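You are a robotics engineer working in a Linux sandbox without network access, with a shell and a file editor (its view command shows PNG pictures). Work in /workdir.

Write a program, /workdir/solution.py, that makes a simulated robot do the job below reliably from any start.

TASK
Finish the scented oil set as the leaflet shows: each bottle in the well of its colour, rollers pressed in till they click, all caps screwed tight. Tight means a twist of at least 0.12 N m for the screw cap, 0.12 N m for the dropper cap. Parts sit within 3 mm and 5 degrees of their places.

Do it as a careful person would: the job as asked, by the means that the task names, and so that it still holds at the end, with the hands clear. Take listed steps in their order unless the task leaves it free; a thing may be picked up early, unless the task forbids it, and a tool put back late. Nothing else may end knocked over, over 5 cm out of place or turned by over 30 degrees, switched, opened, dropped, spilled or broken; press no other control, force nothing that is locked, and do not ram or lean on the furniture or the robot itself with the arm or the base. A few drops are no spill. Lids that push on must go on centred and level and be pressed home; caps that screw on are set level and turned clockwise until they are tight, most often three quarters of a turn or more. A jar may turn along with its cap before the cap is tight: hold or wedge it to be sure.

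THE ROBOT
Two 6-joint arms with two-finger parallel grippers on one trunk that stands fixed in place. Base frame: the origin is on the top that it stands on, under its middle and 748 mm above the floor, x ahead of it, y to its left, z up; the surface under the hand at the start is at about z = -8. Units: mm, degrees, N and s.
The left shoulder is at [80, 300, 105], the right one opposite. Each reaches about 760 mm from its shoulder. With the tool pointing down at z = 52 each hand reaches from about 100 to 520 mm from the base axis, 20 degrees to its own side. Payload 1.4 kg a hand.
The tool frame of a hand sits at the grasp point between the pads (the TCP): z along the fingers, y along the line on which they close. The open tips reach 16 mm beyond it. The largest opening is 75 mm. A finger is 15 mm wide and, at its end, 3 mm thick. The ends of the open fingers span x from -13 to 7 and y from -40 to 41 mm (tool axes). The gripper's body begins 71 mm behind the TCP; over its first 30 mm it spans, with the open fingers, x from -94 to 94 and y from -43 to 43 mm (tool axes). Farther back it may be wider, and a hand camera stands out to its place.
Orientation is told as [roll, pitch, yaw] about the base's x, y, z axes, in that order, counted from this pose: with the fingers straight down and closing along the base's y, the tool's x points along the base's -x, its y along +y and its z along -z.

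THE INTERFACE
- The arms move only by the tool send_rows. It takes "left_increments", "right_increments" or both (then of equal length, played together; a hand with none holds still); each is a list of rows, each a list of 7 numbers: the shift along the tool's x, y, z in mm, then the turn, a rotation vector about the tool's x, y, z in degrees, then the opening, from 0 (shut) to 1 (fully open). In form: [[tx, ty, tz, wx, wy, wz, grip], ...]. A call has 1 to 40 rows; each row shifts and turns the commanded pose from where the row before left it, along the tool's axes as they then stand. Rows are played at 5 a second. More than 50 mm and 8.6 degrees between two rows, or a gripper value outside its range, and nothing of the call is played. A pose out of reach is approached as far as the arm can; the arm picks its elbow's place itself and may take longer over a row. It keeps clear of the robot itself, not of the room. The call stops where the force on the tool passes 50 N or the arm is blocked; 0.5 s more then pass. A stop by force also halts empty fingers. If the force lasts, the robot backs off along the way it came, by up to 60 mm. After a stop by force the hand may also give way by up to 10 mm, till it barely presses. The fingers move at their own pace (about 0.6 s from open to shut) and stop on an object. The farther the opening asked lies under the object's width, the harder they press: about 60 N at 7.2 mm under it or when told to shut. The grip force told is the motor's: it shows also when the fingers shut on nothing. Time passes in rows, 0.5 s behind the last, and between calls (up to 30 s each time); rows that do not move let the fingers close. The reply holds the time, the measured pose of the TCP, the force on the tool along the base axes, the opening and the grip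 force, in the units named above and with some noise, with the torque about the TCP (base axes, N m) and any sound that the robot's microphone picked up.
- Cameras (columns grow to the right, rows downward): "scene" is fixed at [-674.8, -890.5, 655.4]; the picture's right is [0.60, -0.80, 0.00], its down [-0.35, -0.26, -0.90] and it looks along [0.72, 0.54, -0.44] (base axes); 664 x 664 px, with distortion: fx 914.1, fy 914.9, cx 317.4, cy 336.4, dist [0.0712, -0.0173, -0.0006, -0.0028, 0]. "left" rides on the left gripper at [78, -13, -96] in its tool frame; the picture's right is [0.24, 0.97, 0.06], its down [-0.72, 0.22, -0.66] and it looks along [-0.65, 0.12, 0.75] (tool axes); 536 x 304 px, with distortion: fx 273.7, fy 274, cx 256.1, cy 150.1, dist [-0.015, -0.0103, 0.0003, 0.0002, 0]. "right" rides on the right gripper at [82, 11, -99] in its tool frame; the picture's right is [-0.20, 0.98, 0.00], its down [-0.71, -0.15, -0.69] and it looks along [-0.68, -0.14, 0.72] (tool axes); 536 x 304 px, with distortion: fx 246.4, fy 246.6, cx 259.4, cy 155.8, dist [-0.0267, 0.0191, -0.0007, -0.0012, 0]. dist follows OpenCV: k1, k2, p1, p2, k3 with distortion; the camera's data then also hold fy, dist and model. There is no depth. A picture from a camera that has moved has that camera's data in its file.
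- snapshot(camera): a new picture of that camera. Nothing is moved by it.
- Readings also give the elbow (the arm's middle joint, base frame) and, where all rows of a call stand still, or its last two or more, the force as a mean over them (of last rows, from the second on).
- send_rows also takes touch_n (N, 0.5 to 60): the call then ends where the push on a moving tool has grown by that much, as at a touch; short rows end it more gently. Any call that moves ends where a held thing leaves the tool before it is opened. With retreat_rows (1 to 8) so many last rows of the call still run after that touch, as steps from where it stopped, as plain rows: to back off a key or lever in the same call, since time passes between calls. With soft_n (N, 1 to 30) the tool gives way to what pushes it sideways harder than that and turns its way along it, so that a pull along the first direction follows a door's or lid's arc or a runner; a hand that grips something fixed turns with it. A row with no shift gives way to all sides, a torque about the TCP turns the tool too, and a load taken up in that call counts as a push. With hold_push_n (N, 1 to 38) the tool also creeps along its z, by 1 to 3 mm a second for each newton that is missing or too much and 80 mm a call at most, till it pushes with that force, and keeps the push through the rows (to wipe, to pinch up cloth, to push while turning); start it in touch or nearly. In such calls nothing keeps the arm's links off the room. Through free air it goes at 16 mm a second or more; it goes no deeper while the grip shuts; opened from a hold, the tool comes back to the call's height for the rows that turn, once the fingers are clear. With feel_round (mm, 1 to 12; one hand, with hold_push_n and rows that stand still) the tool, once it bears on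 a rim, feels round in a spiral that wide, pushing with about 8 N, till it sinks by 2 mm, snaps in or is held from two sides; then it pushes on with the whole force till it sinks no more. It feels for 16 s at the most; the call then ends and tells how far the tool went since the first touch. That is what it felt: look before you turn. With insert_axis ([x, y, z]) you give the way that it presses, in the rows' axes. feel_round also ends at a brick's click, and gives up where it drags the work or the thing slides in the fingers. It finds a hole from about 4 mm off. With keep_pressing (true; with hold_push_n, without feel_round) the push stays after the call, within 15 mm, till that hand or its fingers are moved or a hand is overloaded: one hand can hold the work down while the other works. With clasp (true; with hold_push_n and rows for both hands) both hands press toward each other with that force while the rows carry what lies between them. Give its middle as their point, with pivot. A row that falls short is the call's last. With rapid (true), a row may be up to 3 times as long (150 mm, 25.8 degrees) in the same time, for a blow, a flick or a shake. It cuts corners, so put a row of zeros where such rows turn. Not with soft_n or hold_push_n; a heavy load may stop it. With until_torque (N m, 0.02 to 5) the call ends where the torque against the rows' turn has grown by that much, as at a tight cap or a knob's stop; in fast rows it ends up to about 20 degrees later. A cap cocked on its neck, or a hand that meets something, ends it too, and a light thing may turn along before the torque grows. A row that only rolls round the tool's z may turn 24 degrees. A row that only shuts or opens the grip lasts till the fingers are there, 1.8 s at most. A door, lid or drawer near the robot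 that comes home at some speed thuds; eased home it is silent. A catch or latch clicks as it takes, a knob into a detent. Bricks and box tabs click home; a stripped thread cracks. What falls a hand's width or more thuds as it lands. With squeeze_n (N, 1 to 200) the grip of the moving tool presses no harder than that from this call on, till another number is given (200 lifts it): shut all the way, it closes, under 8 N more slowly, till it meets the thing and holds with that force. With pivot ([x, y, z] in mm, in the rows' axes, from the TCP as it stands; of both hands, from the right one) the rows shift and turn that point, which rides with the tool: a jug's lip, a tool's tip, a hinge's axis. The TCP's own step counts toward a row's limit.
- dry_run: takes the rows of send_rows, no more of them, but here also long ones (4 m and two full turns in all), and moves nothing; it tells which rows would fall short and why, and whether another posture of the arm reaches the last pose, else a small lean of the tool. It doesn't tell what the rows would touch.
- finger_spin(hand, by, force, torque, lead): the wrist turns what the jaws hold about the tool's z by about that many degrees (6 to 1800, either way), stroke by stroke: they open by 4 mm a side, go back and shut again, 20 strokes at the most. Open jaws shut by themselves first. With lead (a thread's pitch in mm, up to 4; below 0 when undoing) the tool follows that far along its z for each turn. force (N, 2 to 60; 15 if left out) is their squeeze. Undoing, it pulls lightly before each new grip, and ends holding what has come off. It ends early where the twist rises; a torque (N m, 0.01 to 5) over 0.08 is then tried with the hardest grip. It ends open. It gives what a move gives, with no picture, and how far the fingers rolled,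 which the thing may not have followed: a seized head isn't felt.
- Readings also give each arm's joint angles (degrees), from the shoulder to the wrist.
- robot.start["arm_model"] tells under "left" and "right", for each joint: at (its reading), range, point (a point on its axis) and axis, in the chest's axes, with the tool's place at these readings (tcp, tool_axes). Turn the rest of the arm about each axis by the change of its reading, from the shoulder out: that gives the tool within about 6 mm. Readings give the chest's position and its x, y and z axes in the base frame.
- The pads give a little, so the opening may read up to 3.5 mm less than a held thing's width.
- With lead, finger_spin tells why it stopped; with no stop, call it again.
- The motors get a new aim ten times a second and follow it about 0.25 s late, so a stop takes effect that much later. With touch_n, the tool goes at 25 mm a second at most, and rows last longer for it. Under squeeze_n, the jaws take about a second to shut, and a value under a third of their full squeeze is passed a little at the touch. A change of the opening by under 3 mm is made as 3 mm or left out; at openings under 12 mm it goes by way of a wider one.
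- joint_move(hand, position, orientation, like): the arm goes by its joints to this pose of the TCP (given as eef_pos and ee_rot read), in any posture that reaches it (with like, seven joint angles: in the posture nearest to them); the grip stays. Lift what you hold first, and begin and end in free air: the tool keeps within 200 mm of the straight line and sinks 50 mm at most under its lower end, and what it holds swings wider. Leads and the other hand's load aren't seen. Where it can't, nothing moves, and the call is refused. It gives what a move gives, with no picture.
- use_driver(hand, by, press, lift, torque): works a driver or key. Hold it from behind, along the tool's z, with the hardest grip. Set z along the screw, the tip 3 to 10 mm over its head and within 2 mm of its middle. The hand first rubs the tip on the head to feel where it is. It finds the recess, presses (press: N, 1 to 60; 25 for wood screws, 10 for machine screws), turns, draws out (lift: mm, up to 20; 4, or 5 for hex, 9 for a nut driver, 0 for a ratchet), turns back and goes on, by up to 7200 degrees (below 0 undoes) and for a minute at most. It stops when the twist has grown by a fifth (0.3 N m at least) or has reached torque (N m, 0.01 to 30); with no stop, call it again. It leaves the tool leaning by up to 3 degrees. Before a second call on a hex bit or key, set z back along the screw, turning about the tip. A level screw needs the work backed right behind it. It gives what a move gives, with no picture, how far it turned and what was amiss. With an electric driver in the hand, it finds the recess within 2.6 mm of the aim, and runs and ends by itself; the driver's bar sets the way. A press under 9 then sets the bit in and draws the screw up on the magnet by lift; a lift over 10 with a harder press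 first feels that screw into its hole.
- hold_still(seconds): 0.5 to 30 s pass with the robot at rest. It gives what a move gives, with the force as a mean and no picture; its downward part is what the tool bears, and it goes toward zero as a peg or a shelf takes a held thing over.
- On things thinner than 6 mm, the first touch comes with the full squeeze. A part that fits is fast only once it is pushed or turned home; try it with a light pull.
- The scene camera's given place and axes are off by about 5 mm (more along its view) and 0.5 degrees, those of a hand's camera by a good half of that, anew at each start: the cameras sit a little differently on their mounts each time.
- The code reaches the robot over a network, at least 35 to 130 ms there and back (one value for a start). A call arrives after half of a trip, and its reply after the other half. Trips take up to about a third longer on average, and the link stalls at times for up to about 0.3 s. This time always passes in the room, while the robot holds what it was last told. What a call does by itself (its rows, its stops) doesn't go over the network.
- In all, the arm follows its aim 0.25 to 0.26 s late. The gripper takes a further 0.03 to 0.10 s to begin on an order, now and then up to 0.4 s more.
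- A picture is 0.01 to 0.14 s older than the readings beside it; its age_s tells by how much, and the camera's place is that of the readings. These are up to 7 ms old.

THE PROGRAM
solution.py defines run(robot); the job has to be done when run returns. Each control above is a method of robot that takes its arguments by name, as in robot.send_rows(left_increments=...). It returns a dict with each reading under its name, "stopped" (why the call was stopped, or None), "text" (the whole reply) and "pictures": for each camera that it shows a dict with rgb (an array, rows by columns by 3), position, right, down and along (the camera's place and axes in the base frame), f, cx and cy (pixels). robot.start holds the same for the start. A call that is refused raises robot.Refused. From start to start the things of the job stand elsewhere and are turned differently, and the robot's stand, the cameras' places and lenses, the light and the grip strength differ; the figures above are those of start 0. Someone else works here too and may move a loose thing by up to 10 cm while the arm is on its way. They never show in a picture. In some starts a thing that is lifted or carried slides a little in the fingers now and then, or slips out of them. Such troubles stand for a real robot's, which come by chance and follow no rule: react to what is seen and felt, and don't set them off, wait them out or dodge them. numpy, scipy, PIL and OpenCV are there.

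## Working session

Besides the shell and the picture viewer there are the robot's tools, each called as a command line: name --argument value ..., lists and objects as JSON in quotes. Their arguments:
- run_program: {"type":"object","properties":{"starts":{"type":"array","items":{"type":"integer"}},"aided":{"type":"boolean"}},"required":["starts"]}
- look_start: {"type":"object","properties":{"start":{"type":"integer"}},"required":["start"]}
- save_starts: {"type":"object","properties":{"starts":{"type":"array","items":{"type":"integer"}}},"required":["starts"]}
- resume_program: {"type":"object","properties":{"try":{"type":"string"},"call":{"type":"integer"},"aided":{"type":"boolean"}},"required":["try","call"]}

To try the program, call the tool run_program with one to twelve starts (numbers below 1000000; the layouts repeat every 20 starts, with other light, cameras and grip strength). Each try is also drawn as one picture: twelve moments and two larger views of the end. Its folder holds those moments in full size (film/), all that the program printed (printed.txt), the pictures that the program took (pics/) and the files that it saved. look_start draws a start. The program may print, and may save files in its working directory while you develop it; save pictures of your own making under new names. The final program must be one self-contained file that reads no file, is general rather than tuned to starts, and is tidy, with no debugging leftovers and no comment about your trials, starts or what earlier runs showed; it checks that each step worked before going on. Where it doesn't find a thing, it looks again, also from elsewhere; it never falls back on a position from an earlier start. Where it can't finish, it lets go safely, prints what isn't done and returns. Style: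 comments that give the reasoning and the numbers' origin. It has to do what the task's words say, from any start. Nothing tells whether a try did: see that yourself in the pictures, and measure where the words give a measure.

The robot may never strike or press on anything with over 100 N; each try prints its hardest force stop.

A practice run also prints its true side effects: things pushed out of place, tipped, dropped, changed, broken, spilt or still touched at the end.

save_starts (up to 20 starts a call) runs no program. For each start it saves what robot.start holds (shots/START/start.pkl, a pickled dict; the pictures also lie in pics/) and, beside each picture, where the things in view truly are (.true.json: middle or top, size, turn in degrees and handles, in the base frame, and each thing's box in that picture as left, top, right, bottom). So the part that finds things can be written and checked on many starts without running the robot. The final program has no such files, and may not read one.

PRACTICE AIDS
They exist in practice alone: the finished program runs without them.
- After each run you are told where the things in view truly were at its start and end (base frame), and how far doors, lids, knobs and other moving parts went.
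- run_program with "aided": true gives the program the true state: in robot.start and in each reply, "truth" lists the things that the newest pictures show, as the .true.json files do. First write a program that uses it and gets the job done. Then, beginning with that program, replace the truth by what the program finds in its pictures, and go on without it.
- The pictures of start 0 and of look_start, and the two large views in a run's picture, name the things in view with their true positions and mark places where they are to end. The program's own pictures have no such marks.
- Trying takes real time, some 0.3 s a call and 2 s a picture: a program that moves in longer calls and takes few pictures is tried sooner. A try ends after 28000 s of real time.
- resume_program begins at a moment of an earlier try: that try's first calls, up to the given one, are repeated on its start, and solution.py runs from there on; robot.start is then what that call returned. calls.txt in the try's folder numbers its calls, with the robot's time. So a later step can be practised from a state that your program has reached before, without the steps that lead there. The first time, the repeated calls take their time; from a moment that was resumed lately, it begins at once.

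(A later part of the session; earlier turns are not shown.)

```bash
cd /workdir && cat src/a_head.py src/b_arm.py src/c_shapes.py
```

```text
"""Finish the scented oil set: bottles into their wells, rollers in, caps and dropper on."""
import collections
import contextlib
import functools
import itertools

import cv2
import numpy as np
from scipy import ndimage
from scipy.sparse.csgraph import dijkstra
from scipy.spatial import ConvexHull, KDTree
from scipy.spatial.transform import Rotation

# ----------------------------------------------------------------------------------------
# Geometry. Units are mm, degrees and N. Poses are 4 x 4 matrices, single or stacked.
# ----------------------------------------------------------------------------------------
X, Y, Z = np.eye(3)
RAD = np.pi / 180
inv = np.linalg.inv


def norm(v):
    return np.sqrt(np.einsum("...i,...i", v, v))


def unit(v):
    return v / np.maximum(norm(v), 1e-9)[..., None]


def shift(x=0.0, y=0.0, z=0.0):
    step = np.stack(np.broadcast_arrays(x, y, z), -1)
    pose = np.tile(np.eye(4), step.shape[:-1] + (1, 1))
    pose[..., :3, 3] = step
    return pose


def turn(axis, angle):
    """A turn about the axis "x", "y" or "z"."""
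    i, j = {"x": (1, 2), "y": (2, 0), "z": (0, 1)}[axis]
    angle = np.asarray(angle, float) * RAD
    pose = np.tile(np.eye(4), angle.shape + (1, 1))
    pose[..., i, i] = pose[..., j, j] = np.cos(angle)
    pose[..., j, i] = np.sin(angle)
    pose[..., i, j] = -np.sin(angle)
    return pose


def nudge(six):
    """The pose given by a shift and a rotation vector."""
    six = np.asarray(six, float)
    pose = shift(six[..., 0], six[..., 1], six[..., 2])
    pose[..., :3, :3] = Rotation.from_rotvec(six[..., 3:] * RAD).as_matrix()
    return pose


def as_six(pose):
    rotation = Rotation.from_matrix(pose[..., :3, :3]).as_rotvec() / RAD
    return np.concatenate([pose[..., :3, 3], rotation], -1)


def apply(pose, points):
    """One point (3) or many (n x 3), carried by each of the poses."""
    points = np.asarray(points, float)
    if points.ndim == 1:
        return pose[..., :3, :3] @ points + pose[..., :3, 3]
    return points @ np.swapaxes(pose[..., :3, :3], -1, -2) + pose[..., None, :3, 3]


def heading(v):
    return np.arctan2(v[..., 1], v[..., 0]) / RAD


def angle_between(a, b):
    return np.arccos(np.clip(np.sum(unit(a) * unit(b), -1), -1, 1)) / RAD


def grid(*axes):
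    """All combinations of the axes' values, as one flat array for each axis."""
    return [a.ravel() for a in np.meshgrid(*axes, indexing="ij")]


class Setback(Exception):
    """A step didn't work out. It can be tried again after a new look."""


class NoWay(Setback):
    """An arm can't get somewhere; it hasn't moved."""


def log(*a): pass  # DEV
def checkpoint(*a): pass  # DEV


# ----------------------------------------------------------------------------------------
# The arms. Link lengths are those of robot.start["arm_model"]; both arms are described
# with the right arm's signs for the six joints that move.
# ----------------------------------------------------------------------------------------
SIDE = {"left": 1, "right": -1}
OTHER = {"left": "right", "right": "left"}
UPPER_ARM, FOREARM, WRIST_DROP, WRIST_TO_TCP = 264.0, (245.0, 60.0), 74.0, (-44.0, 0.0, -166.3)
JOINT_LOW = np.array([-145, -60, 20, -86.8, 8, -116.5])  # less the folded and stretched ends
JOINT_HIGH = np.array([145, 115, 165, 86.8, 172, 116.5])
DOWN = turn("y", 180)  # the tool's axes at roll = pitch = yaw = 0
STIFFNESS = np.array([80, 80, 80, 10, 10, 10]) * RAD  # N m a degree, measured by pressing
FRICTION = np.array([0.17, 0.52, 0.47, 0.34, 0.32, 0.34])  # degrees that a joint trails its aim


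def shoulder(hand):
    return np.array([60.0, 300.0 * SIDE[hand], 105.0])


def links(hand, q):
    """The frames of turret, upper arm, forearm, wrist, hand and tool."""
    q = np.moveaxis(np.asarray(q, float), -1, 0)
    steps = [shift(*shoulder(hand)) @ turn("z", q[0]),
             shift(20) @ turn("y", q[1]),
             shift(z=UPPER_ARM) @ turn("y", q[2] - 90),
             shift(FOREARM[0], 0, FOREARM[1]) @ turn("y", q[3] - 90),
             shift(z=-WRIST_DROP) @ turn("x", 90 - q[4]),
             turn("z", -q[5]) @ shift(*WRIST_TO_TCP) @ DOWN]
    return list(itertools.accumulate(steps, np.matmul))


def joints_for(hand, tool):
    """The joint angles that give a tool pose, elbow up; NaN where it is too far."""
    axes = tool[..., :3, :3] @ DOWN[:3, :3]
    wrist = tool[..., :3, 3] - axes @ WRIST_TO_TCP - shoulder(hand)
    swing = heading(wrist)
    axes = turn("z", -swing)[..., :3, :3] @ axes
    pitch = np.arctan2(axes[..., 0, 2], axes[..., 2, 2])
    lean = np.arcsin(np.clip(axes[..., 1, 2], -1, 1))
    roll = np.arctan2(-axes[..., 1, 0], axes[..., 1, 1])
    out = norm(wrist[..., :2]) - 20 + WRIST_DROP * np.sin(pitch)
    up = wrist[..., 2] + WRIST_DROP * np.cos(pitch)
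    forearm = np.hypot(*FOREARM)
    cosine = (out ** 2 + up ** 2 - UPPER_ARM ** 2 - forearm ** 2) / (2 * UPPER_ARM * forearm)
    bend = np.arccos(np.where(np.abs(cosine) < 1, cosine, np.nan))
    lift = np.arctan2(out, up) - np.arctan2(forearm * np.sin(bend), UPPER_ARM + forearm * cosine)
    elbow = bend + np.arctan2(FOREARM[1], FOREARM[0])
    angles = [swing * RAD, lift, elbow, pitch - lift - elbow + np.pi, lean + np.pi / 2, roll]
    return np.stack(angles, -1) / RAD


def joint_room(q):
    """Degrees left to the nearest joint limit."""
    return np.nan_to_num(np.minimum(q - JOINT_LOW, JOINT_HIGH - q).min(-1), nan=-99.0)


def joint_axes(frames):
    """A point on each joint's axis, and the axis."""
    along = (Z, Y, Y, Y, -X, Z)
    axes = np.stack([f[..., :3, :3] @ a for f, a in zip(frames, along)], -2)
    return np.stack([f[..., :3, 3] for f in frames[:5] + frames[4:5]], -2), axes


def levers(hand, q, point):
    """How a point on the tool moves, in mm for each radian of each joint (6 x 3)."""
    frames = links(hand, q)
    origins, axes = joint_axes(frames)
    return np.cross(axes, apply(frames[-1], point)[..., None, :] - origins)


def weight_torques(hand, q):
    """Roughly what the arm's weight puts on each joint, in N m. Only the pattern counts:
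    how far a joint yields to it is estimated from the pictures."""
    frames = links(hand, q)
    origins, axes = joint_axes(frames)
    torques = np.zeros(np.shape(q))
    masses = [(1.47, (0, 0, 132)), (0.98, (122, 0, 54)), (0.47, (55, 0, -60)),
              (0.4, (0, 0, -37)), (0.7, (-44, 0, -86))]
    for link, (kg, centre) in enumerate(masses, 1):
        arm = (apply(frames[link], centre)[..., None, :] - origins) / 1000
        torques[..., :link + 1] += np.sum(axes * np.cross(arm, -9.81 * kg * Z), -1)[..., :link + 1]
    return torques


def read_tool(reply, hand):
    tool = shift(*reply[f"{hand}_eef_pos"])
    tool[:3, :3] = Rotation.from_euler("xyz", reply[f"{hand}_ee_rot"], degrees=True).as_matrix()
    return tool @ DOWN


Posture = collections.namedtuple("Posture", "q way width")


class Slipped(Setback):
    """What a hand held has left it."""


class Arm:
    """Drives one arm by its joint angles, as the motors read them.

    Each joint sticks until its aim is some tenths of a degree away, which makes several
    millimetres at the fingers. So the aim is kept ahead of each joint: by its friction in
    the direction in which it is to go, and by a droop. Both are learnt from the readings.
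    """

    def __init__(self, robot, hand, listener):
        self.robot, self.hand, self.listener = robot, hand, listener
        self.take_reading(robot.start)
        self.aim, self.aim_known = self.q.copy(), False
        self.opening = self.width
        self.way = np.zeros(6)  # +1 or -1: how each joint moved last
        self.droop, self.friction = np.zeros(6), FRICTION.copy()
        self.lead_cov = np.diag([0.3 ** 2] * 6 + [0.04 ** 2] * 6)
        self.sounds = ""
        self.barred = [np.full(6, 999.0)]  # postures at which the robot has stopped the arm short of its body
        self.report()

    def report(self):
        self.listener(self.hand, Posture(self.q, self.way, self.width))

    def take_reading(self, reply):
        self.reply = reply
        self.q = joints_for(self.hand, read_tool(reply, self.hand))
        self.width = reply[f"{self.hand}_grip_width"]
        self.force = np.array(reply[f"{self.hand}_force"])
        self.moment = np.array(reply[f"{self.hand}_moment"])

    def note(self, reply):
        before = self.q
        self.take_reading(reply)
        self.way = np.where(np.abs(self.q - before) > 0.12, np.sign(self.q - before), self.way)
        self.report()
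        self.sounds += str(reply.get("heard", ""))

    def jump(self, q):
        """Set the aim outright, in free air. Rows only add to it, each call with some error."""
        tool = links(self.hand, q)[-1] @ DOWN
        angles = Rotation.from_matrix(tool[:3, :3]).as_euler("xyz", degrees=True)
        self.note(self.robot.joint_move(
            hand=self.hand, position=tool[:3, 3].tolist(), orientation=angles.tolist(),
            like=self.reply[f"{self.hand}_joint angles"]))
        self.aim, self.aim_known, self.droop = np.array(q, float), True, np.zeros(6)
        self.lead_cov[:6, :6] += 0.3 ** 2 * np.eye(6)

    def lose_aim(self):
        """The robot has moved the aim by itself. The droop makes up for that till the next jump."""
        self.aim, self.aim_known = self.q + self.droop, False
        self.lead_cov[:6, :6] += 0.5 ** 2 * np.eye(6)

    def send(self, aims, **options):
        """Play aims for the joints as rows, cut up to stay under 50 mm and 8.6 degrees."""
        path = [self.aim]
        for aim in np.clip(aims, JOINT_LOW - [0, 20, 4, 0, 4, 0], JOINT_HIGH):
            begin = path[-1]
            tools = links(self.hand, np.linspace(begin, aim, 9))[-1]
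            steps = as_six(inv(tools[:-1]) @ tools[1:])
            count = int(8 * max(norm(steps[:, :3]).max() / 42, norm(steps[:, 3:]).max() / 7.8)) + 1
            path += list(np.linspace(begin, aim, count + 1)[1:])
        tools = links(self.hand, np.array(path))[-1]
        rows = [[*step, min(self.opening / 75, 1.0)]
                for step in as_six(inv(tools[:-1]) @ tools[1:]).tolist()]
        for first in range(0, len(rows), 40):
            chunk = rows[first:first + 40]
            self.note(self.robot.send_rows(**{f"{self.hand}_increments": chunk}, **options))
            self.aim = path[first + len(chunk)]
            reason = self.reply["stopped"] or next((key for key in self.reply if "out of reach" in key), None)
            if reason:
                log("STOP", [l for l in self.reply["text"].splitlines() if "reach" in l or "stop" in l])  # DEV
                self.lose_aim()
                self.barred += [self.q] * ("robot's body" in self.reply["text"])
                raise (Slipped if "left the tool" in reason else Setback)(f"the {self.hand} arm was stopped: {reason}")

    def lead_for(self, force, point, q=None):
        """The lead that makes a point of the tool press with a force."""
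        return levers(self.hand, self.q if q is None else q, point) @ force / 1000 / STIFFNESS

    def follow(self, path, push=0.0, contact=np.zeros(6), **options):
        """Go through a list of joint angles. The aim of a joint that is to stay goes to the
        middle of its dead band. `push` is a further lead, to press on something. `contact` is
        the lag that a touch may cause, which isn't learnt as droop; with None, nothing is."""
        start, last, way, aims = self.q, self.q, np.zeros(6), []
        for q in path:
            going = np.abs(q - last) > 0.015
            way = np.where(going, np.sign(q - last), way)
            last = np.where(going, q, last)
            aims.append(q + self.droop + way * self.friction)
        self.send(np.add(aims, push), **options)
        gone = self.q - start
        self.lead_cov[:6, :6] += (0.035 ** 2 + 0.2 ** 2 * min(np.abs(gone).max() / 20, 2)) * np.eye(6)
        if contact is not None:
            way = np.where((way == 0) & (np.abs(gone) > 0.2), np.sign(gone), way)
            self.learn_leads(way, 0.1 ** 2 * np.eye(6) + np.outer(contact, contact) + np.diag(100 * (way == 0)))

    def learn_leads(self, way, noise):
        """A Kalman filter's update, from how far the joints have stayed behind their aims."""
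        slopes = np.hstack([np.eye(6), np.diag(way)])
        gain = self.lead_cov @ slopes.T @ inv(slopes @ self.lead_cov @ slopes.T + noise)
        change = gain @ (self.aim - self.q - self.droop - way * self.friction)
        self.droop = np.clip(self.droop + change[:6], -6, 6)
        self.friction = np.clip(self.friction + change[6:], 0.3 * FRICTION, 1.5 * FRICTION)
        self.lead_cov -= gain @ slopes @ self.lead_cov

    def grip(self, opening, **options):
        self.opening = float(opening)
        self.send([self.aim], **options)


# ----------------------------------------------------------------------------------------
# Shapes, measured in close pictures. The set comes in sizes some percent apart, all parts
# alike: these are the dimensions at scale 1, and the scale is estimated at each start.
# ----------------------------------------------------------------------------------------
class Solid:
    """A convex body, given by its corners."""

    def __init__(self, corners):
        self.corners = np.asarray(corners, float)
        self.planes = np.unique(ConvexHull(self.corners).equations.round(5), axis=0)
        self.centre = (self.corners.min(0) + self.corners.max(0)) / 2
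        self.radius = norm(self.corners - self.centre).max()

    def gap(self, points):
        """Distance from the body; it errs on the short side near edges."""
        return (points @ self.planes[:, :3].T + self.planes[:, 3]).max(-1)

    def passage(self, eye, points, margin):
        """Where the line from each point (0) to the eye (1) enters the body, grown by the
        margin, and where it leaves by each face."""
        height = points @ self.planes[:, :3].T + self.planes[:, 3] - margin
        climb = (eye - points) @ self.planes[:, :3].T + 1e-9
        crossing = -height / climb
        return np.where(climb < 0, crossing, 0).max(-1), np.where(climb > 0, crossing, 1)

    def hides(self, eye, points, margin):
        enters, leaves = self.passage(eye, points, margin)
        return enters < leaves.min(-1)


def box(xs, ys, zs):
    return Solid(list(itertools.product(xs, ys, zs)))


def circle(radius, z, count=16, x=0.0, y=0.0):
    a = np.linspace(0, 2 * np.pi, count + 1)
    return np.stack([x + radius * np.cos(a), y + radius * np.sin(a), np.full_like(a, z)], 1)


def rectangle(half_x, half_y, z, x=0.0, y=0.0):
    signs = np.array([[1, 1, 0], [-1, 1, 0], [-1, -1, 0], [1, -1, 0], [1, 1, 0]])
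    return signs * [half_x, half_y, 0] + [x, y, z]


def turned(*profile):
    """A round body from (radius, z) pairs."""
    return Solid(np.vstack([circle(radius, z) for radius, z in profile]))


class Shape:
    """What a thing fills (solids) and how it looks (edges, and spots of known colour)."""

    def __init__(self, *solids, step=1.5):
        self.solids, self.step = list(solids), step
        self.creases = np.zeros((0, 6))  # point and direction
        self.flanks = np.zeros((0, 4))  # radius, z and their slopes along a round body
        self.spots = {}

    def line(self, corners):
        corners = np.asarray(corners, float)
        for a, b in zip(corners, corners[1:]):
            self.creases = np.vstack([self.creases, self.samples(a, b)])

    def rim(self, radius, z, x=0.0, y=0.0):
        points = circle(radius, z, int(6.28 * radius / self.step) + 4, x, y)[1:]
        along = np.cross(Z, points - [x, y, z]) / radius
        self.creases = np.vstack([self.creases, np.hstack([points, along])])

    def lathe(self, *profile):
        self.solids.append(turned(*profile))
        for a, b in zip(np.array(profile, float), np.array(profile[1:], float)):
            self.flanks = np.vstack([self.flanks, self.samples(a, b)])

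    def samples(self, a, b):
        count = int(norm(b - a) / self.step + 0.777)
        share = (np.arange(count)[:, None] + 0.5) / max(count, 1)
        return np.hstack([a + share * (b - a), np.tile(unit(b - a), (count, 1))])

    def edges(self, eye):
        """Points and directions of the creases and of the outline as seen from the eye (or
        from each of several), and which of them exist."""
        radius, z, widening, rise = np.tile(self.flanks, (2, 1)).T
        eye = eye[..., None, :]
        cosine = (radius + (eye[..., 2] - z) * widening / rise) / (norm(eye[..., :2]) + 1e-6)
        around = np.arccos(np.clip(cosine, -1, 1)) * np.repeat([1, -1], len(self.flanks))
        c, s = np.cos(heading(eye) * RAD + around), np.sin(heading(eye) * RAD + around)
        outline = np.broadcast_arrays(radius * c, radius * s, z, widening * c, widening * s, rise)
        creases = np.broadcast_to(self.creases, eye.shape[:-2] + self.creases.shape)
        return (np.concatenate([creases, np.stack(outline, -1)], -2),
                np.concatenate([np.ones(creases.shape[:-1], bool), np.abs(cosine) < 0.95], -1))

    def hides(self, eye, points, margin):
        return np.any([solid.hides(eye, points, margin) for solid in self.solids], 0)

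    def bounds(self):
        return Solid(np.vstack([solid.corners for solid in self.solids]))


D = dict(floor=6, wz=0, lz=0.72, rh=25.53, rx=36.52, ry=124.86, wx=8.59, wp=60, ws=12.58, wb=16.64, lx=-23.35, lhx=9.01, lhy=25.01,
         hx=18.23, hy0=92, hy1=-55.09, hy2=-94.65, hh=15.71, ht=57.74, ho=70, hp=47.97, hr=4.89, hto=-74.8, htr=3.76, htx=17.84,
         b_half=12, b_sh=54.81, b_nz=57.86, b_top=68, b_lh=10.05, b_l0=7.78, b_l1=52.03,
         m_half=16, m_sh=58.09, m_nz=61.85, m_top=72, m_lh=14.22, m_l0=10.66, m_l1=55.27, nr=7.03, bore=4.9, nrim=6.75, bev=0.54,
         p_r=4.61, p_l=8, p_e=4.3, p_c=-7.2, h_e=5.7, h_t=9.3, h_r=7.37, h_l=7.73, ball=5, balltop=12.8, c_r=11.41, c_l=30, c_e=10.61, c_in=8.54,
         d_r=12.26, d_l=17.72, d_in=8.5, d_top=46.08, d_b=7.17, d_n=5.12, d_tip=-50.11, d_pr=2.63,
         fx=5.85, fz=15.7, fx0=-3.9, ft0=2.7, ft1=7.62, fz1=-11.99, ft2=22.28, fsx=-54.43, fsy=2.24, fy0=-0.44)
COLOURS = ("lavender", "rose", "mint", "marigold")


def rack_shape(D):
    wells = [(k * D["wp"], half) for k, half in zip((1.5, 0.5, -0.5, -1.5), (D["ws"],) * 3 + (D["wb"],))]
    across, height = (-D["rx"], D["rx"]), (0, D["rh"])
    shape = Shape(box(across, (-D["ry"], D["ry"]), (0, D["floor"])), step=5)
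    shape.solids += [box((-13, 13), (-150, 150), (0, 3)), box((-6, 6), (-145, 145), (0, 6))]  # brackets, screws
    ends = [D["ry"], *(y + side * half for y, half in wells for side in (1, -1)), -D["ry"]]
    shape.solids += [box(across, ys, height) for ys in zip(ends[::2], ends[1::2])]
    outline = rectangle(D["rx"], D["ry"], D["rh"])
    shape.line(outline)
    for corner in outline[:4]:
        shape.line([corner, corner * [1, 1, 0]])
    for y, half in wells:
        shape.solids += [box((side * D["rx"], D["wx"] + side * half), (y - 30, y + 30), height) for side in (1, -1)]
        shape.line(rectangle(half, half, D["rh"] + D["wz"], D["wx"], y))
        shape.line(rectangle(D["lhx"], D["lhy"], D["rh"] + D["lz"], D["lx"], y))
    return shape


def holder_shape(D):
    shape = Shape(box((-D["hx"], D["hx"]), (D["hy2"], D["hy0"]), (0, D["hh"])),
                  box((-D["htx"], D["htx"]), (D["hy2"], D["hy1"]), (0, D["ht"])), step=4)
    for x in (-1, 1):
        shape.line([(x * D["hx"], D["hy0"], 0), (x * D["hx"], D["hy0"], D["hh"]), (x * D["hx"], D["hy1"], D["hh"])])
        shape.line([(x * D["htx"], D["hy1"], D["hh"]), (x * D["htx"], D["hy1"], D["ht"]),
                    (x * D["htx"], D["hy2"], D["ht"]), (x * D["htx"], D["hy2"], 0)])
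    for x, y, z in ((D["hx"], D["hy0"], D["hh"]), (D["htx"], D["hy1"], D["ht"]), (D["htx"], D["hy2"], D["ht"])):
        shape.line([(-x, y, z), (x, y, z)])
    for k in range(3):
        shape.rim(D["hr"], D["hh"], y=D["ho"] - k * D["hp"])
    shape.rim(D["htr"], D["ht"], y=D["hto"])
    shape.spots["warm"] = np.stack(grid([-11, 11], np.arange(-50, 90, 12), [D["hh"]]), 1)
    return shape


def bottle_shape(D, colour):
    k = "m_" if colour == "marigold" else "b_"
    half, shoulders, neck, top, label, low, high = (D[k + n] for n in ("half", "sh", "nz", "top", "lh", "l0", "l1"))
    shape = Shape(Solid(np.vstack([rectangle(half, half, 0), rectangle(half, half, shoulders),
                                   circle(D["nr"], neck)])), step=2.5)
    shape.lathe((D["nr"], neck), (D["nr"], top))
    shape.rim(D["nrim"], top)
    corner = half - D["bev"]
    faces = turn("z", [0, 90, 180, 270])
    for face in faces:
        shape.line(apply(face, [(corner, corner, 3), (corner, corner, shoulders), (corner, -corner, shoulders)]))
        shape.line(apply(face, [(half, label, low), (half, label, high), (half, -label, high),
                                (half, -label, low), (half, label, low)]))
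    shape.spots[colour] = apply(faces, np.stack(grid([half], [2.5 - label, label - 2.5], [16, 28, 34, 39]), 1)).reshape(-1, 3)
    shape.spots["dark"] = np.vstack([circle(half - 2.5, neck - 1, 8), circle(D["nr"], top - 4, 8)])
    return shape


def roller_shape(D):
    shape = Shape(step=1.2)
    shape.lathe((D["p_e"], -D["p_l"]), (D["p_r"], D["p_c"]), (D["p_r"], 0))
    shape.lathe((D["h_r"], 0), (D["h_r"], D["h_l"]), (D["h_e"], D["h_t"]))
    shape.lathe((D["ball"], D["h_t"]), (0.62 * D["ball"], D["balltop"] - 0.9), (0.5, D["balltop"]))
    for radius, z in ((D["p_e"], -D["p_l"]), (D["p_r"], -0.1), (D["h_r"], 0), (D["h_r"], D["h_l"]), (D["ball"], D["h_t"])):
        shape.rim(radius, z)
    shape.spots["white"] = np.vstack([circle(D["h_r"], 2, 10), circle(D["h_r"], 5.5, 10), circle(D["p_r"], -5, 10)])
    return shape


def cap_shape(D):
    shape = Shape()
    shape.lathe((D["c_r"], 0), (D["c_r"], D["c_l"]))
    for radius, z in ((D["c_r"], 0), (D["c_in"], 0), (D["c_e"], D["c_l"])):
        shape.rim(radius, z)
    shape.spots["warm"] = np.vstack([circle(D["c_r"], z, 10) for z in (4, 15, 26)] + [circle(5, D["c_l"], 8)])
    shape.spots["dark"] = circle(4, 0, 8)
    return shape


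def dropper_shape(D):
    shape = Shape(step=2)
    shape.lathe((D["d_r"], 0), (D["d_r"], D["d_l"]))
    shape.lathe((D["d_n"], D["d_l"]), *[(D["d_b"] * np.cos(a), D["d_top"] - D["d_b"] * (1 - np.sin(a))) for a in (0, 0.5, 1, 1.5)])
    shape.lathe((1.5, D["d_tip"]), (D["d_pr"], D["d_tip"] + 9), (D["d_pr"], 0))
    for radius, z in ((D["d_r"], 0), (D["d_r"] - 0.3, D["d_l"])):
        shape.rim(radius, z)
    shape.spots["black"] = np.vstack([circle(D["d_r"], z, 10) for z in (4, 15)] + [circle(D["d_b"], z, 8) for z in (30, 38)])
    return shape


def finger_shape(D, side):
    """A finger in the tool's axes, with its pad at y = 0."""
    mirror = [1, side, 1]
    back = np.array([(D["fx"], D["ft0"], D["fz"]), (D["fx"], D["ft1"], D["fz1"]), (D["fx"], D["ft2"], -47)])
    slope = np.array([(D["fx0"], D["fy0"], D["fz"]), (D["fsx"], D["fsy"], -38)])
    knee = slope[0] + (slope[1] - slope[0]) * (D["fz"] - D["fz1"]) / (D["fz"] + 38)
    waist = [back[1], (D["fx"], 0, D["fz1"]), knee, knee + [0, 4, 0]]
    tip = [back[0], (D["fx"], D["fy0"], D["fz"]), slope[0], (D["fx0"], D["ft0"], D["fz"])]
    root = [back[2], (D["fx"], 2, -47), (-52, 2, -47), (-52, 21, -47), slope[1]]
    shape = Shape(Solid(np.array(tip + waist) * mirror), Solid(np.array(waist + root) * mirror),
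                  box((-92, D["fx"]), (2 * side, 22 * side), (-62, -46)), step=1.5)
    shape.line(back * mirror)
    shape.line(slope * mirror)
    shape.step = 0.7
    shape.line(np.array([tip[0], tip[3], tip[2]]) * mirror)
    return shape


def all_shapes(D):
    return {"rack": rack_shape(D), "holder": holder_shape(D), "roller": roller_shape(D),
            "cap": cap_shape(D), "dropper": dropper_shape(D),
            "finger+": finger_shape(D, 1), "finger-": finger_shape(D, -1),
            "palm": Shape(box((-92, 16), (-66, 66), (-84, -58)), box((-76, -12), (-32, 32), (-200, -84))),
            **{colour: bottle_shape(D, colour) for colour in COLOURS}}


SHAPES = all_shapes(D)
MIDDLE = {"rack": 0, "holder": 0, "roller": 4.5, "cap": 15, "dropper": 10, **dict.fromkeys(COLOURS, 30)}
ROBOT_BASE = [(Shape(turned((56, 0), (56, 60)), turned((42, 60), (42, 90)), Solid(np.vstack([rectangle(24, 22, 90), rectangle(24, 22, 600, -220)]))), np.eye(4))]
ROBOT_BASE += [(Shape(box((-44, 44), (-114, 114), (0, 15)), box((-37, 45), (-42, 42), (20, 110))),
                shift(*shoulder(hand)[:2])) for hand in SIDE]
```

```bash
cd /workdir && cat src/d_world.py
```

```text
# ----------------------------------------------------------------------------------------
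# Pictures, and the estimate of where everything is.
# ----------------------------------------------------------------------------------------
# Colours: hue with its leeway in degrees, then saturation and brightness (the table's is 1),
# each as the value that doesn't fit at all and the value that fits fully.
TINTS = {"dark": (0, 180, (-1, 0), (0.65, 0.42)), "black": (0, 180, (0.5, 0.3), (0.6, 0.45)),
         "white": (0, 180, (0.28, 0.16), (0.45, 0.65)), "warm": (35, 28, (0.2, 0.35), (0.2, 0.35)),
         "lavender": (268, 17, (0.12, 0.27), (0.25, 0.4)), "rose": (335, 17, (0.12, 0.27), (0.25, 0.4)),
         "mint": (138, 30, (0.12, 0.27), (0.25, 0.4)), "marigold": (30, 17, (0.12, 0.27), (0.25, 0.4))}


def ramp(value, zero, one):
    return np.clip((value - zero) / (one - zero), 0, 1)


def pixels_at(image, uv):
    flat = uv.reshape(-1, uv.shape[-2], 2).astype(np.float32)
    found = cv2.remap(image, flat, None, cv2.INTER_LINEAR, borderMode=cv2.BORDER_REPLICATE)
    return found.reshape(uv.shape[:-1] + image.shape[2:])


def kept_awhile(method):
    """A property that is stored for the last few pictures only, as it takes megabytes."""
    return property(functools.lru_cache(2)(method))


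class View:
    """One picture of a hand camera, with the readings of both arms at that moment."""

    def __init__(self, hand, picture, postures):
        self.hand, self.postures, self.rgb = hand, postures, picture["rgb"]
        self.focal = np.array([picture["f"], picture.get("fy", picture["f"])])
        self.centre = np.array([picture["cx"], picture["cy"]])
        self.distortion = picture.get("dist", np.zeros(5))
        self.size = np.array(self.rgb.shape[1::-1])
        self.pose = None  # the camera's place, set by World
        self.hands = []  # the grippers as they stood, for what they hide

    @property
    def eye(self):
        return self.pose[:3, 3]

    @kept_awhile
    def image(self):
        """Colours as shares of the table's, which takes out the light and the camera's cast.
        The table is the brighter part of what is smooth and nearly grey."""
        image = cv2.GaussianBlur(self.rgb.astype(np.float32), (0, 0), 0.7)
        small = image[::4, ::4].reshape(-1, 3)
        small = small[small.min(1) > 0.55 * small.max(1)]
        level = small.mean(1)
        return image / np.median(small[level >= 0.7 * np.percentile(level, 90)], 0)

    @kept_awhile
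    def slopes(self):
        return [cv2.Sobel(self.image, -1, *order, scale=1 / 8) for order in ((1, 0), (0, 1))]

    @property
    def busy(self):
        return cv2.magnitude(*(cv2.cvtColor(slope, cv2.COLOR_RGB2GRAY) for slope in self.slopes))

    def edge_maps(self):
        """For eight directions across an edge, how much each pixel looks like one (0 to 255)."""
        maps = []
        for angle in np.arange(8) * np.pi / 8:
            strength = edge_strength(*self.slopes, np.cos(angle), np.sin(angle))
            crest = strength / (cv2.dilate(strength, np.ones((3, 3))) + 1e-6)
            maps.append(255 * crest ** 2 * strength ** 2 / (strength ** 2 + 0.025 ** 2))
        return np.array(maps, np.uint8)

    def tints(self):
        return cv2.cvtColor(cv2.convertScaleAbs(self.image, alpha=160), cv2.COLOR_RGB2HSV_FULL)

    def colour(self, name):
        """How well each pixel fits a colour (0 to 255)."""
        hue, leeway, saturation, brightness = TINTS[name]
        levels = np.arange(256)
        fits = np.dstack([ramp(np.abs((levels * 360 / 256 - hue + 180) % 360 - 180), leeway + 15, leeway),
                          ramp(levels / 255, *saturation), 255 * ramp(levels / 160, *brightness)])
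        return functools.reduce(np.multiply, cv2.split(cv2.LUT(self.tints, fits.astype(np.float32))))

    def project(self, points):
        """Pixel places of points, and whether they are inside the picture."""
        local = apply(inv(self.pose), points)
        x, y = np.moveaxis(local[..., :2] / np.maximum(local[..., 2:], 1), -1, 0)
        k1, k2, p1, p2, k3 = self.distortion
        r2 = np.minimum(x * x + y * y, 3)  # the lens model folds back outside the picture
        bulge = 1 + r2 * (k1 + r2 * (k2 + r2 * k3))
        uv = np.stack([x * bulge + 2 * p1 * x * y + p2 * (r2 + 2 * x * x),
                       y * bulge + 2 * p2 * x * y + p1 * (r2 + 2 * y * y)], -1)
        uv = uv * self.focal + self.centre
        return uv, (local[..., 2] > 20) & (r2 < 3) & np.all((uv > 3) & (uv < self.size - 4), -1)

    def rays(self, uv):
        """Unit vectors from the camera through pixel places."""
        flat = cv2.undistortPoints(((uv - self.centre) / self.focal)[:, None], np.eye(3), np.array(self.distortion))
        return unit(np.insert(flat[:, 0], 2, 1, axis=1)) @ self.pose[:3, :3].T

    def across(self, points, directions):
        """Pixel places of edge points, and unit vectors across the edges."""
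        uv = self.project(points)[0]
        along = unit(self.project(points + 0.1 * directions)[0] - uv)
        return uv, along[:, ::-1] * [1, -1]

    def find_edges(self, uv, across, reach):
        """How far across from each place the picture has an edge, and how clear it is."""
        steps = np.arange(-reach - 0.5, reach + 0.6, 0.5)
        places = uv[:, None] + steps[:, None] * across[:, None]
        strength = edge_strength(*(pixels_at(s, places) for s in self.slopes),
                                 across[:, 0, None, None], across[:, 1, None, None])
        before, here, after = strength[:, :-2], strength[:, 1:-1], strength[:, 2:]
        crest = (here > before) & (here >= after)
        best = (crest * np.sqrt(here) * np.exp(-(steps[1:-1] / reach) ** 2)).argmax(1)
        before, here, after, crest = (a[np.arange(len(uv)), best] for a in (before, here, after, crest))
        fine = 0.25 * (after - before) / np.maximum(2 * here - before - after, 1e-6)
        return steps[best + 1] + crest * fine, crest * ramp(here, 0.012, 0.04)


def edge_strength(slope_x, slope_y, cos, sin):
    """The change of colour across a direction, less that along it."""
    cos, sin = np.float32(cos), np.float32(sin)
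    across, along = slope_x * cos + slope_y * sin, slope_y * cos - slope_x * sin
    return np.sqrt(np.maximum((across * across - 2 * along * along) @ np.ones(3, np.float32), 0))


class Thing:
    """Something on the table or, with a carrier, in that hand. Its pose is the anchor,
    nudged by six numbers of the estimate."""

    def __init__(self, kind, slot):
        self.kind, self.slot, self.shape = kind, slot, SHAPES[kind]
        self.anchor = self.carrier = self.last_seen = None


# What lies between the motors' readings and the truth: (usual value, spread) of each term.
ARM_ERRORS = {
    "base": ([0, 0, 1, 0, -1.2, 0], [4, 4, 6, 0.3, 0.5, 0.3]),  # against the table's top, z = 0
    "zero": (0, [1, 0.6, 0.6, 2.5, 2, 2.5]),  # of each joint, degrees
    "gain": (0, 0.0015),
    "sag": ([0, 0.06, 0.045, 0.41, 0.82, 0.82], [0, 0.03, 0.03, 0.15, 0.25, 0]),  # degrees a N m
    "play": ([0.14, 0.03, 0.02, 0.03, 0.03, 0.05], 0.025),  # a link trails its motor
    "mount": (0, [2.3, 2.3, 4, 0.25, 0.25, 0.2]),  # of the camera
    "slack": (0, [0.06, 0.05, 0.05, 0.06, 0.06, 0.08]),  # the rest, new with each posture
}


class World:
    """A Kalman filter over the arms' errors, the set's scale and the poses of all things.

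    The hands are some degrees off their readings, and the parts need a fraction of a
    millimetre. So every picture is fitted with the edges of the known shapes, which
    corrects the arm and the things together.
    """

    def __init__(self, start):
        self.x, self.cov = np.zeros(0), np.zeros((0, 0))
        self.scale_slot = self.reserve([1.0], [0.05])
        self.slots = {hand: {name: self.reserve(np.zeros(6) + usual, np.zeros(6) + spread)
                             for name, (usual, spread) in ARM_ERRORS.items()} for hand in SIDE}
        self.usual, self.first_doubt = self.x.copy(), np.diag(self.cov).copy()
        self.mounts, self.postures, self.things = {}, {}, []
        self.fixtures = list(ROBOT_BASE)  # what is only in the way: shapes and their poses
        self.table = np.full(MAP.shape[:2], 999.0)  # each place's distance from the free part's end
        for hand in SIDE:
            picture = start["pictures"][hand]
            camera = shift(*picture["position"])
            axes = np.stack([picture[name] for name in ("right", "down", "along")], 1)
            camera[:3, :3] = Rotation.from_matrix(axes).as_matrix()
            self.mounts[hand] = inv(read_tool(start, hand)) @ camera

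    def reserve(self, values, spreads):
        slot = np.arange(len(values)) + len(self.x)
        self.x = np.append(self.x, values)
        self.cov = np.pad(self.cov, (0, len(values)))
        self.cov[slot, slot] = np.square(spreads)
        return slot

    @property
    def scale(self):
        return self.x[self.scale_slot[0]]

    def add(self, kind):
        self.things.append(Thing(kind, self.reserve(np.zeros(6), np.zeros(6))))
        return self.things[-1]

    def put(self, thing, pose, spread, carrier=None):
        """Start afresh on a thing. Pose and spread are in the table's or the carrier's axes."""
        thing.anchor, thing.carrier = pose, carrier
        self.x[thing.slot] = self.cov[thing.slot] = self.cov[:, thing.slot] = 0
        root = np.kron(np.eye(2), pose[:3, :3].T) * spread
        self.cov[np.ix_(thing.slot, thing.slot)] = root @ root.T

    def lose(self, thing):
        if thing.anchor is not None:
            thing.last_seen = self.middle(thing) * [1, 1, 0]
        thing.anchor = thing.carrier = None

    def pin(self, thing):
        """Measure all else from this thing, by taking its pose as exact."""
        shared = self.cov[:, thing.slot]
        self.cov -= shared @ np.linalg.pinv(shared[thing.slot], 1e-9) @ shared.T

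    @contextlib.contextmanager
    def reconsidering(self):
        """To go over the same pictures again, now from close to the answer: the estimate is
        doubted as at first, and at the end its head start is taken out of the result."""
        count = len(self.usual)
        head_start = (self.x[:count] - self.usual) / (self.first_doubt + 1e-12)
        self.cov[:count] = self.cov[:, :count] = 0
        self.cov[:count, :count] = np.diag(self.first_doubt)
        yield
        self.x -= self.cov[:, :count] @ head_start

    def known(self):
        return [thing for thing in self.things if thing.anchor is not None]

    def set_posture(self, hand, posture):
        """Take an arm's new readings. The farther it went, the less of its slack is known."""
        old, self.postures[hand] = self.postures.get(hand, posture), posture
        slot = self.slots[hand]["slack"]
        kept = np.exp(-np.abs(posture.q - old.q).max() / 15) * np.where(posture.way == old.way, 1, 0.8)
        self.x[slot] *= kept
        self.cov[slot] *= kept[:, None]
        self.cov[:, slot] *= kept
        self.cov[slot, slot] += (1 - kept ** 2) * np.square(ARM_ERRORS["slack"][1])

    def joint_errors(self, hand, q, way, x):
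        term = {name: x[..., slot] for name, slot in self.slots[hand].items()}
        return (term["zero"] + term["slack"] + term["gain"] * (q - [0, 10, 90, 60, 90, 0])
                + term["sag"] * weight_torques(hand, q) - term["play"] * way)

    def base(self, hand, x):
        foot = shift(*shoulder(hand)[:2])
        return foot @ nudge(x[..., self.slots[hand]["base"]]) @ inv(foot)

    def frames(self, hand, q=None, x=None):
        """Where the links truly are, at these readings or at the present ones."""
        x, posture = self.x if x is None else x, self.postures[hand]
        q, base = posture.q if q is None else q, self.base(hand, x)
        return [base @ frame for frame in links(hand, q + self.joint_errors(hand, q, posture.way, x))]

    def tool(self, hand, x=None):
        return self.frames(hand, x=x)[-1]

    def joints(self, hand, tool):
        """The readings at which the tool is truly at this pose."""
        true = joints_for(hand, inv(self.base(hand, self.x)) @ tool)
        q = true - self.x[self.slots[hand]["zero"]]
        return true - self.joint_errors(hand, q, self.postures[hand].way, self.x)

    def mount(self, hand, x=None):
        return self.mounts[hand] @ nudge((self.x if x is None else x)[..., self.slots[hand]["mount"]])

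    def camera(self, hand, x=None):
        return self.tool(hand, x=x) @ self.mount(hand, x)

    def own_pose(self, thing, x=None):
        return thing.anchor @ nudge((self.x if x is None else x)[..., thing.slot])

    def pose(self, thing, x=None):
        pose = self.own_pose(thing, x)
        return self.tool(thing.carrier, x=x) @ pose if thing.carrier else pose

    def middle(self, thing):
        return apply(self.sized(self.pose(thing)), MIDDLE[thing.kind] * Z)

    def sized(self, pose, x=None):
        """A pose that also brings a shape to the set's scale."""
        scale = (self.x if x is None else x)[..., self.scale_slot, None]
        return pose * (scale * [1, 1, 1, 0] + [0, 0, 0, 1])

    def gripper(self, hand, x=None):
        """Shapes and poses of two fingers and the rest of the gripper."""
        tool, half = self.tool(hand, x=x), self.postures[hand].width / 2
        return [(SHAPES["finger+"], tool @ shift(y=half)), (SHAPES["finger-"], tool @ shift(y=-half)),
                (SHAPES["palm"], tool)]

    def bodies(self, without=()):
        return self.fixtures + [(thing.shape, self.sized(self.pose(thing)))
                            for thing in self.known() if thing not in without]

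    def enter(self, view):
        """Go to the moment of a picture."""
        for hand, posture in view.postures.items():
            self.set_posture(hand, posture)
        view.pose = self.camera(view.hand)
        view.hands = self.gripper("left") + self.gripper("right")

    def doubt(self, view, thing):
        """By how many millimetres a thing may be off where the camera expects it."""
        spread = np.sqrt(np.abs(np.diag(self.cov))) + 1e-9
        trials = self.x + np.vstack([0 * spread, np.diag(spread)])
        places = (inv(self.camera(view.hand, trials)) @ self.pose(thing, trials))[:, :3, 3]
        slopes = (places[1:] - places[0]) / spread[:, None]
        return np.sqrt(np.trace(slopes.T @ self.cov @ slopes))

    def fit(self, view, found, reaches=(3, 3, 2, 1.5)):
        """Correct the estimate by the edges of things. `found` gives for each thing the pose at
        which a search saw it, or None."""
        targets = [(thing.shape, lambda x, thing=thing: self.sized(self.pose(thing, x), x),
                    self.bodies([thing]) + view.hands, pose) for thing, pose in found.items()]
        self.fit_shapes(view, targets, reaches)

    def fit_fingers(self, view, hand=None):
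        """Its own fingers show how a camera sits on the hand; those of the other hand tie the
        two arms together."""
        self.enter(view)
        hand, reach = (hand, 4) if hand else (view.hand, 12)
        parts, targets = self.gripper(hand), []
        view.hands = self.gripper(OTHER[hand])
        for k in (0, 1):
            (shape, pose), others = parts[k], [parts[1 - k], parts[2], *self.bodies()]
            found = match([view], shape, pose[None], others, reach, 0.5, view.pose[:3, :2].T)
            log("  finger", found.score, int(found.count), (found.pose - pose)[:3, 3])  # DEV
            if found.score > 0.3:
                targets.append((shape, lambda x, k=k: self.gripper(hand, x)[k][1], others + view.hands, found.pose))
        self.fit_shapes(view, targets, (4, 4, 3, 2, 1.5))

    def fit_shapes(self, view, targets, reaches):
        prior, count = self.x.copy(), len(self.x)
        step = 1e-3 * np.sqrt(np.abs(np.diag(self.cov))) + 1e-9
        trials = prior + np.vstack([np.zeros(count), np.diag(step)])
        to_camera = inv(self.camera(view.hand, trials))
        changes = [to_camera @ place(trials) for _, place, _, _ in targets]
        changes = [(c[1:, :3] - c[0, :3]).reshape(count, 12) / step[:, None] for c in changes]
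        for round_, reach in enumerate(reaches):
            normal, pull = np.zeros((count, count)), np.zeros(count)
            for (shape, place, others, found_at), change in zip(targets, changes):
                slopes, offsets, clear, noise = self.edge_rows(view, shape, place(self.x), others, change,
                                                        reach, None if round_ else found_at)
                if found_at is None or round_:
                    clear = clear / (1 + (offsets / (0.4 * reach)) ** 2) ** 2
                # Neighbouring edge points share their errors: all of a thing's count as 25 at most.
                weights = clear / noise ** 2 * min(0.5, 25 / (clear.sum() + 1e-6))
                normal += slopes.T @ (weights[:, None] * slopes)
                pull += slopes.T @ (weights * offsets)
            cov = np.linalg.solve(np.eye(count) + self.cov @ normal, self.cov)
            pull += normal @ (self.x - prior)
            self.x = prior + cov @ pull
            view.pose = self.camera(view.hand)
        self.cov = (cov + cov.T) / 2
        self.surprise = (self.x - prior) @ (pull - normal @ (self.x - prior))
        self.enter(view)

    def edge_rows(self, view, shape, pose, others, change, reach, found_at):
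        """For a shape's visible edge points: how each would move with the estimate, and how
        far off the picture shows it."""
        edges, shown = visible_edges(view, shape, pose, others)
        own = edges[shown, :3]
        if len(own) < 4:
            return np.zeros((0, len(self.x))), np.zeros(0), np.zeros(0), 1.0
        uv, across = view.across(apply(pose, own), edges[shown, 3:] @ pose[:3, :3].T)
        if found_at is None:
            offsets, clear = view.find_edges(uv, across, reach)
        else:
            offsets = np.sum(across * (view.project(apply(found_at, own))[0] - uv), 1)
            clear = np.ones(len(uv))
        local = apply(inv(view.pose) @ pose, own)
        sideways = across * view.focal / local[:, 2:]
        moves = np.hstack([sideways, -np.sum(sideways * local[:, :2], 1)[:, None] / local[:, 2:]])
        lever = np.hstack([own, np.ones((len(own), 1))])
        noise = np.hypot(0.36, 0.15 * view.focal[0] / local[:, 2])  # pixels; the shapes are good to 0.15 mm
        self.last = (shown, moves, uv, across)  # DEV
        return (moves[:, :, None] * lever[:, None]).reshape(-1, 12) @ change.T, offsets, clear, noise


def hidden(eye, points, bodies, margin=1.5):
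    """Whether any of the bodies lies between the eye and each point."""
    rays, covered = unit(points - eye), np.zeros(len(points), bool)
    for shape, pose in bodies:
        centre = apply(pose, shape.bounds.centre) - eye
        passes = centre @ centre - np.maximum(rays @ centre, 0) ** 2
        near = ~covered & (passes < (1.15 * shape.bounds.radius + margin) ** 2)
        if near.any():
            back = inv(pose)
            covered[near] = shape.hides(apply(back, eye), apply(back, points[near]), margin)
    return covered


def in_sight(view, shape, pose, own, others, wanted=True):
    """Which of a shape's own points the picture shows, at one pose or at each of several."""
    eye, points = apply(inv(pose), view.eye), apply(pose, own)
    shown = wanted & view.project(points)[1]
    if shown.any():
        shown &= ~shape.hides(eye[..., None, :], own, -0.55)
        shown[shown] = ~hidden(view.eye, points[shown], others)
    return shown


def visible_edges(view, shape, pose, others, every=1):
    eye = apply(inv(pose), view.eye)
    edges, exists = shape.edges(eye)
    edges, exists = edges[..., ::every, :], exists[..., ::every]
    broadside = np.abs(np.sum(unit(edges[..., :3] - eye[..., None, :]) * edges[..., 3:], -1)) < 0.95
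    return edges, in_sight(view, shape, pose, edges[..., :3], others, exists & broadside)


Match = collections.namedtuple("Match", "score pose edges colour count")


def match(views, shape, poses, others, reach, step, axes=(X, Y), every=1):
    """Try each pose, shifted along two axes, against the edges and colours of the pictures."""
    steps = step * np.arange(-round(reach / step), round(reach / step) + 1)
    shifts = np.stack(grid(steps, steps)).astype(np.float32)
    names = ["edges", *shape.spots]
    sums = {name: np.zeros((len(poses), shifts.shape[1])) for name in names}
    counts = {name: np.zeros((len(poses), 1)) for name in names}
    for view, name in itertools.product(views, names):
        if name == "edges":
            edges, shown = visible_edges(view, shape, poses, others + view.hands, every)
            points = apply(poses, edges[..., :3])[shown]
            directions = (edges[..., 3:] @ np.swapaxes(poses[:, :3, :3], 1, 2))[shown]
            uv, across = view.across(points, directions)
            maps, layer = view.edge_maps, np.round(heading(across) / 22.5).astype(int) % 8
        else:
            shown = in_sight(view, shape, poses, shape.spots[name], others + view.hands)
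            points = apply(poses, shape.spots[name])[shown]
            uv = view.project(points)[0]
            maps, layer = view.colour(name), np.zeros(len(uv), int)
        moves = np.stack([view.project(points + axis)[0] - uv for axis in axes], -1)
        u, v = (np.clip(moves[:, k].astype(np.float32) @ shifts + (uv[:, k, None] + 0.5).astype(np.float32),
                        0, view.size[k] - 1).astype(np.int32) for k in (0, 1))
        values = maps.ravel()[(layer[:, None] * view.size[1] + v) * view.size[0] + u]
        owner = np.arange(len(poses))[:, None] == np.nonzero(shown)[0]
        sums[name] += owner.astype(np.float32) @ values / 255
        counts[name] += shown.sum(1, keepdims=True)
    edges = sums["edges"] / (counts["edges"] + 8)  # a few points can fit by chance
    colour = np.ones_like(edges)
    for name in shape.spots:
        colour *= (sums[name] + 2.4) / (counts[name] + 3)  # what is unseen counts as 0.8
    score = edges * np.sqrt(colour)
    best = np.unravel_index(score.argmax(), score.shape)
    pose = shift(*(shifts[:, best[1]] @ np.array(axes))) @ poses[best[0]]
    return Match(score[best], pose, edges[best], colour[best], counts["edges"][best[0], 0])
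```

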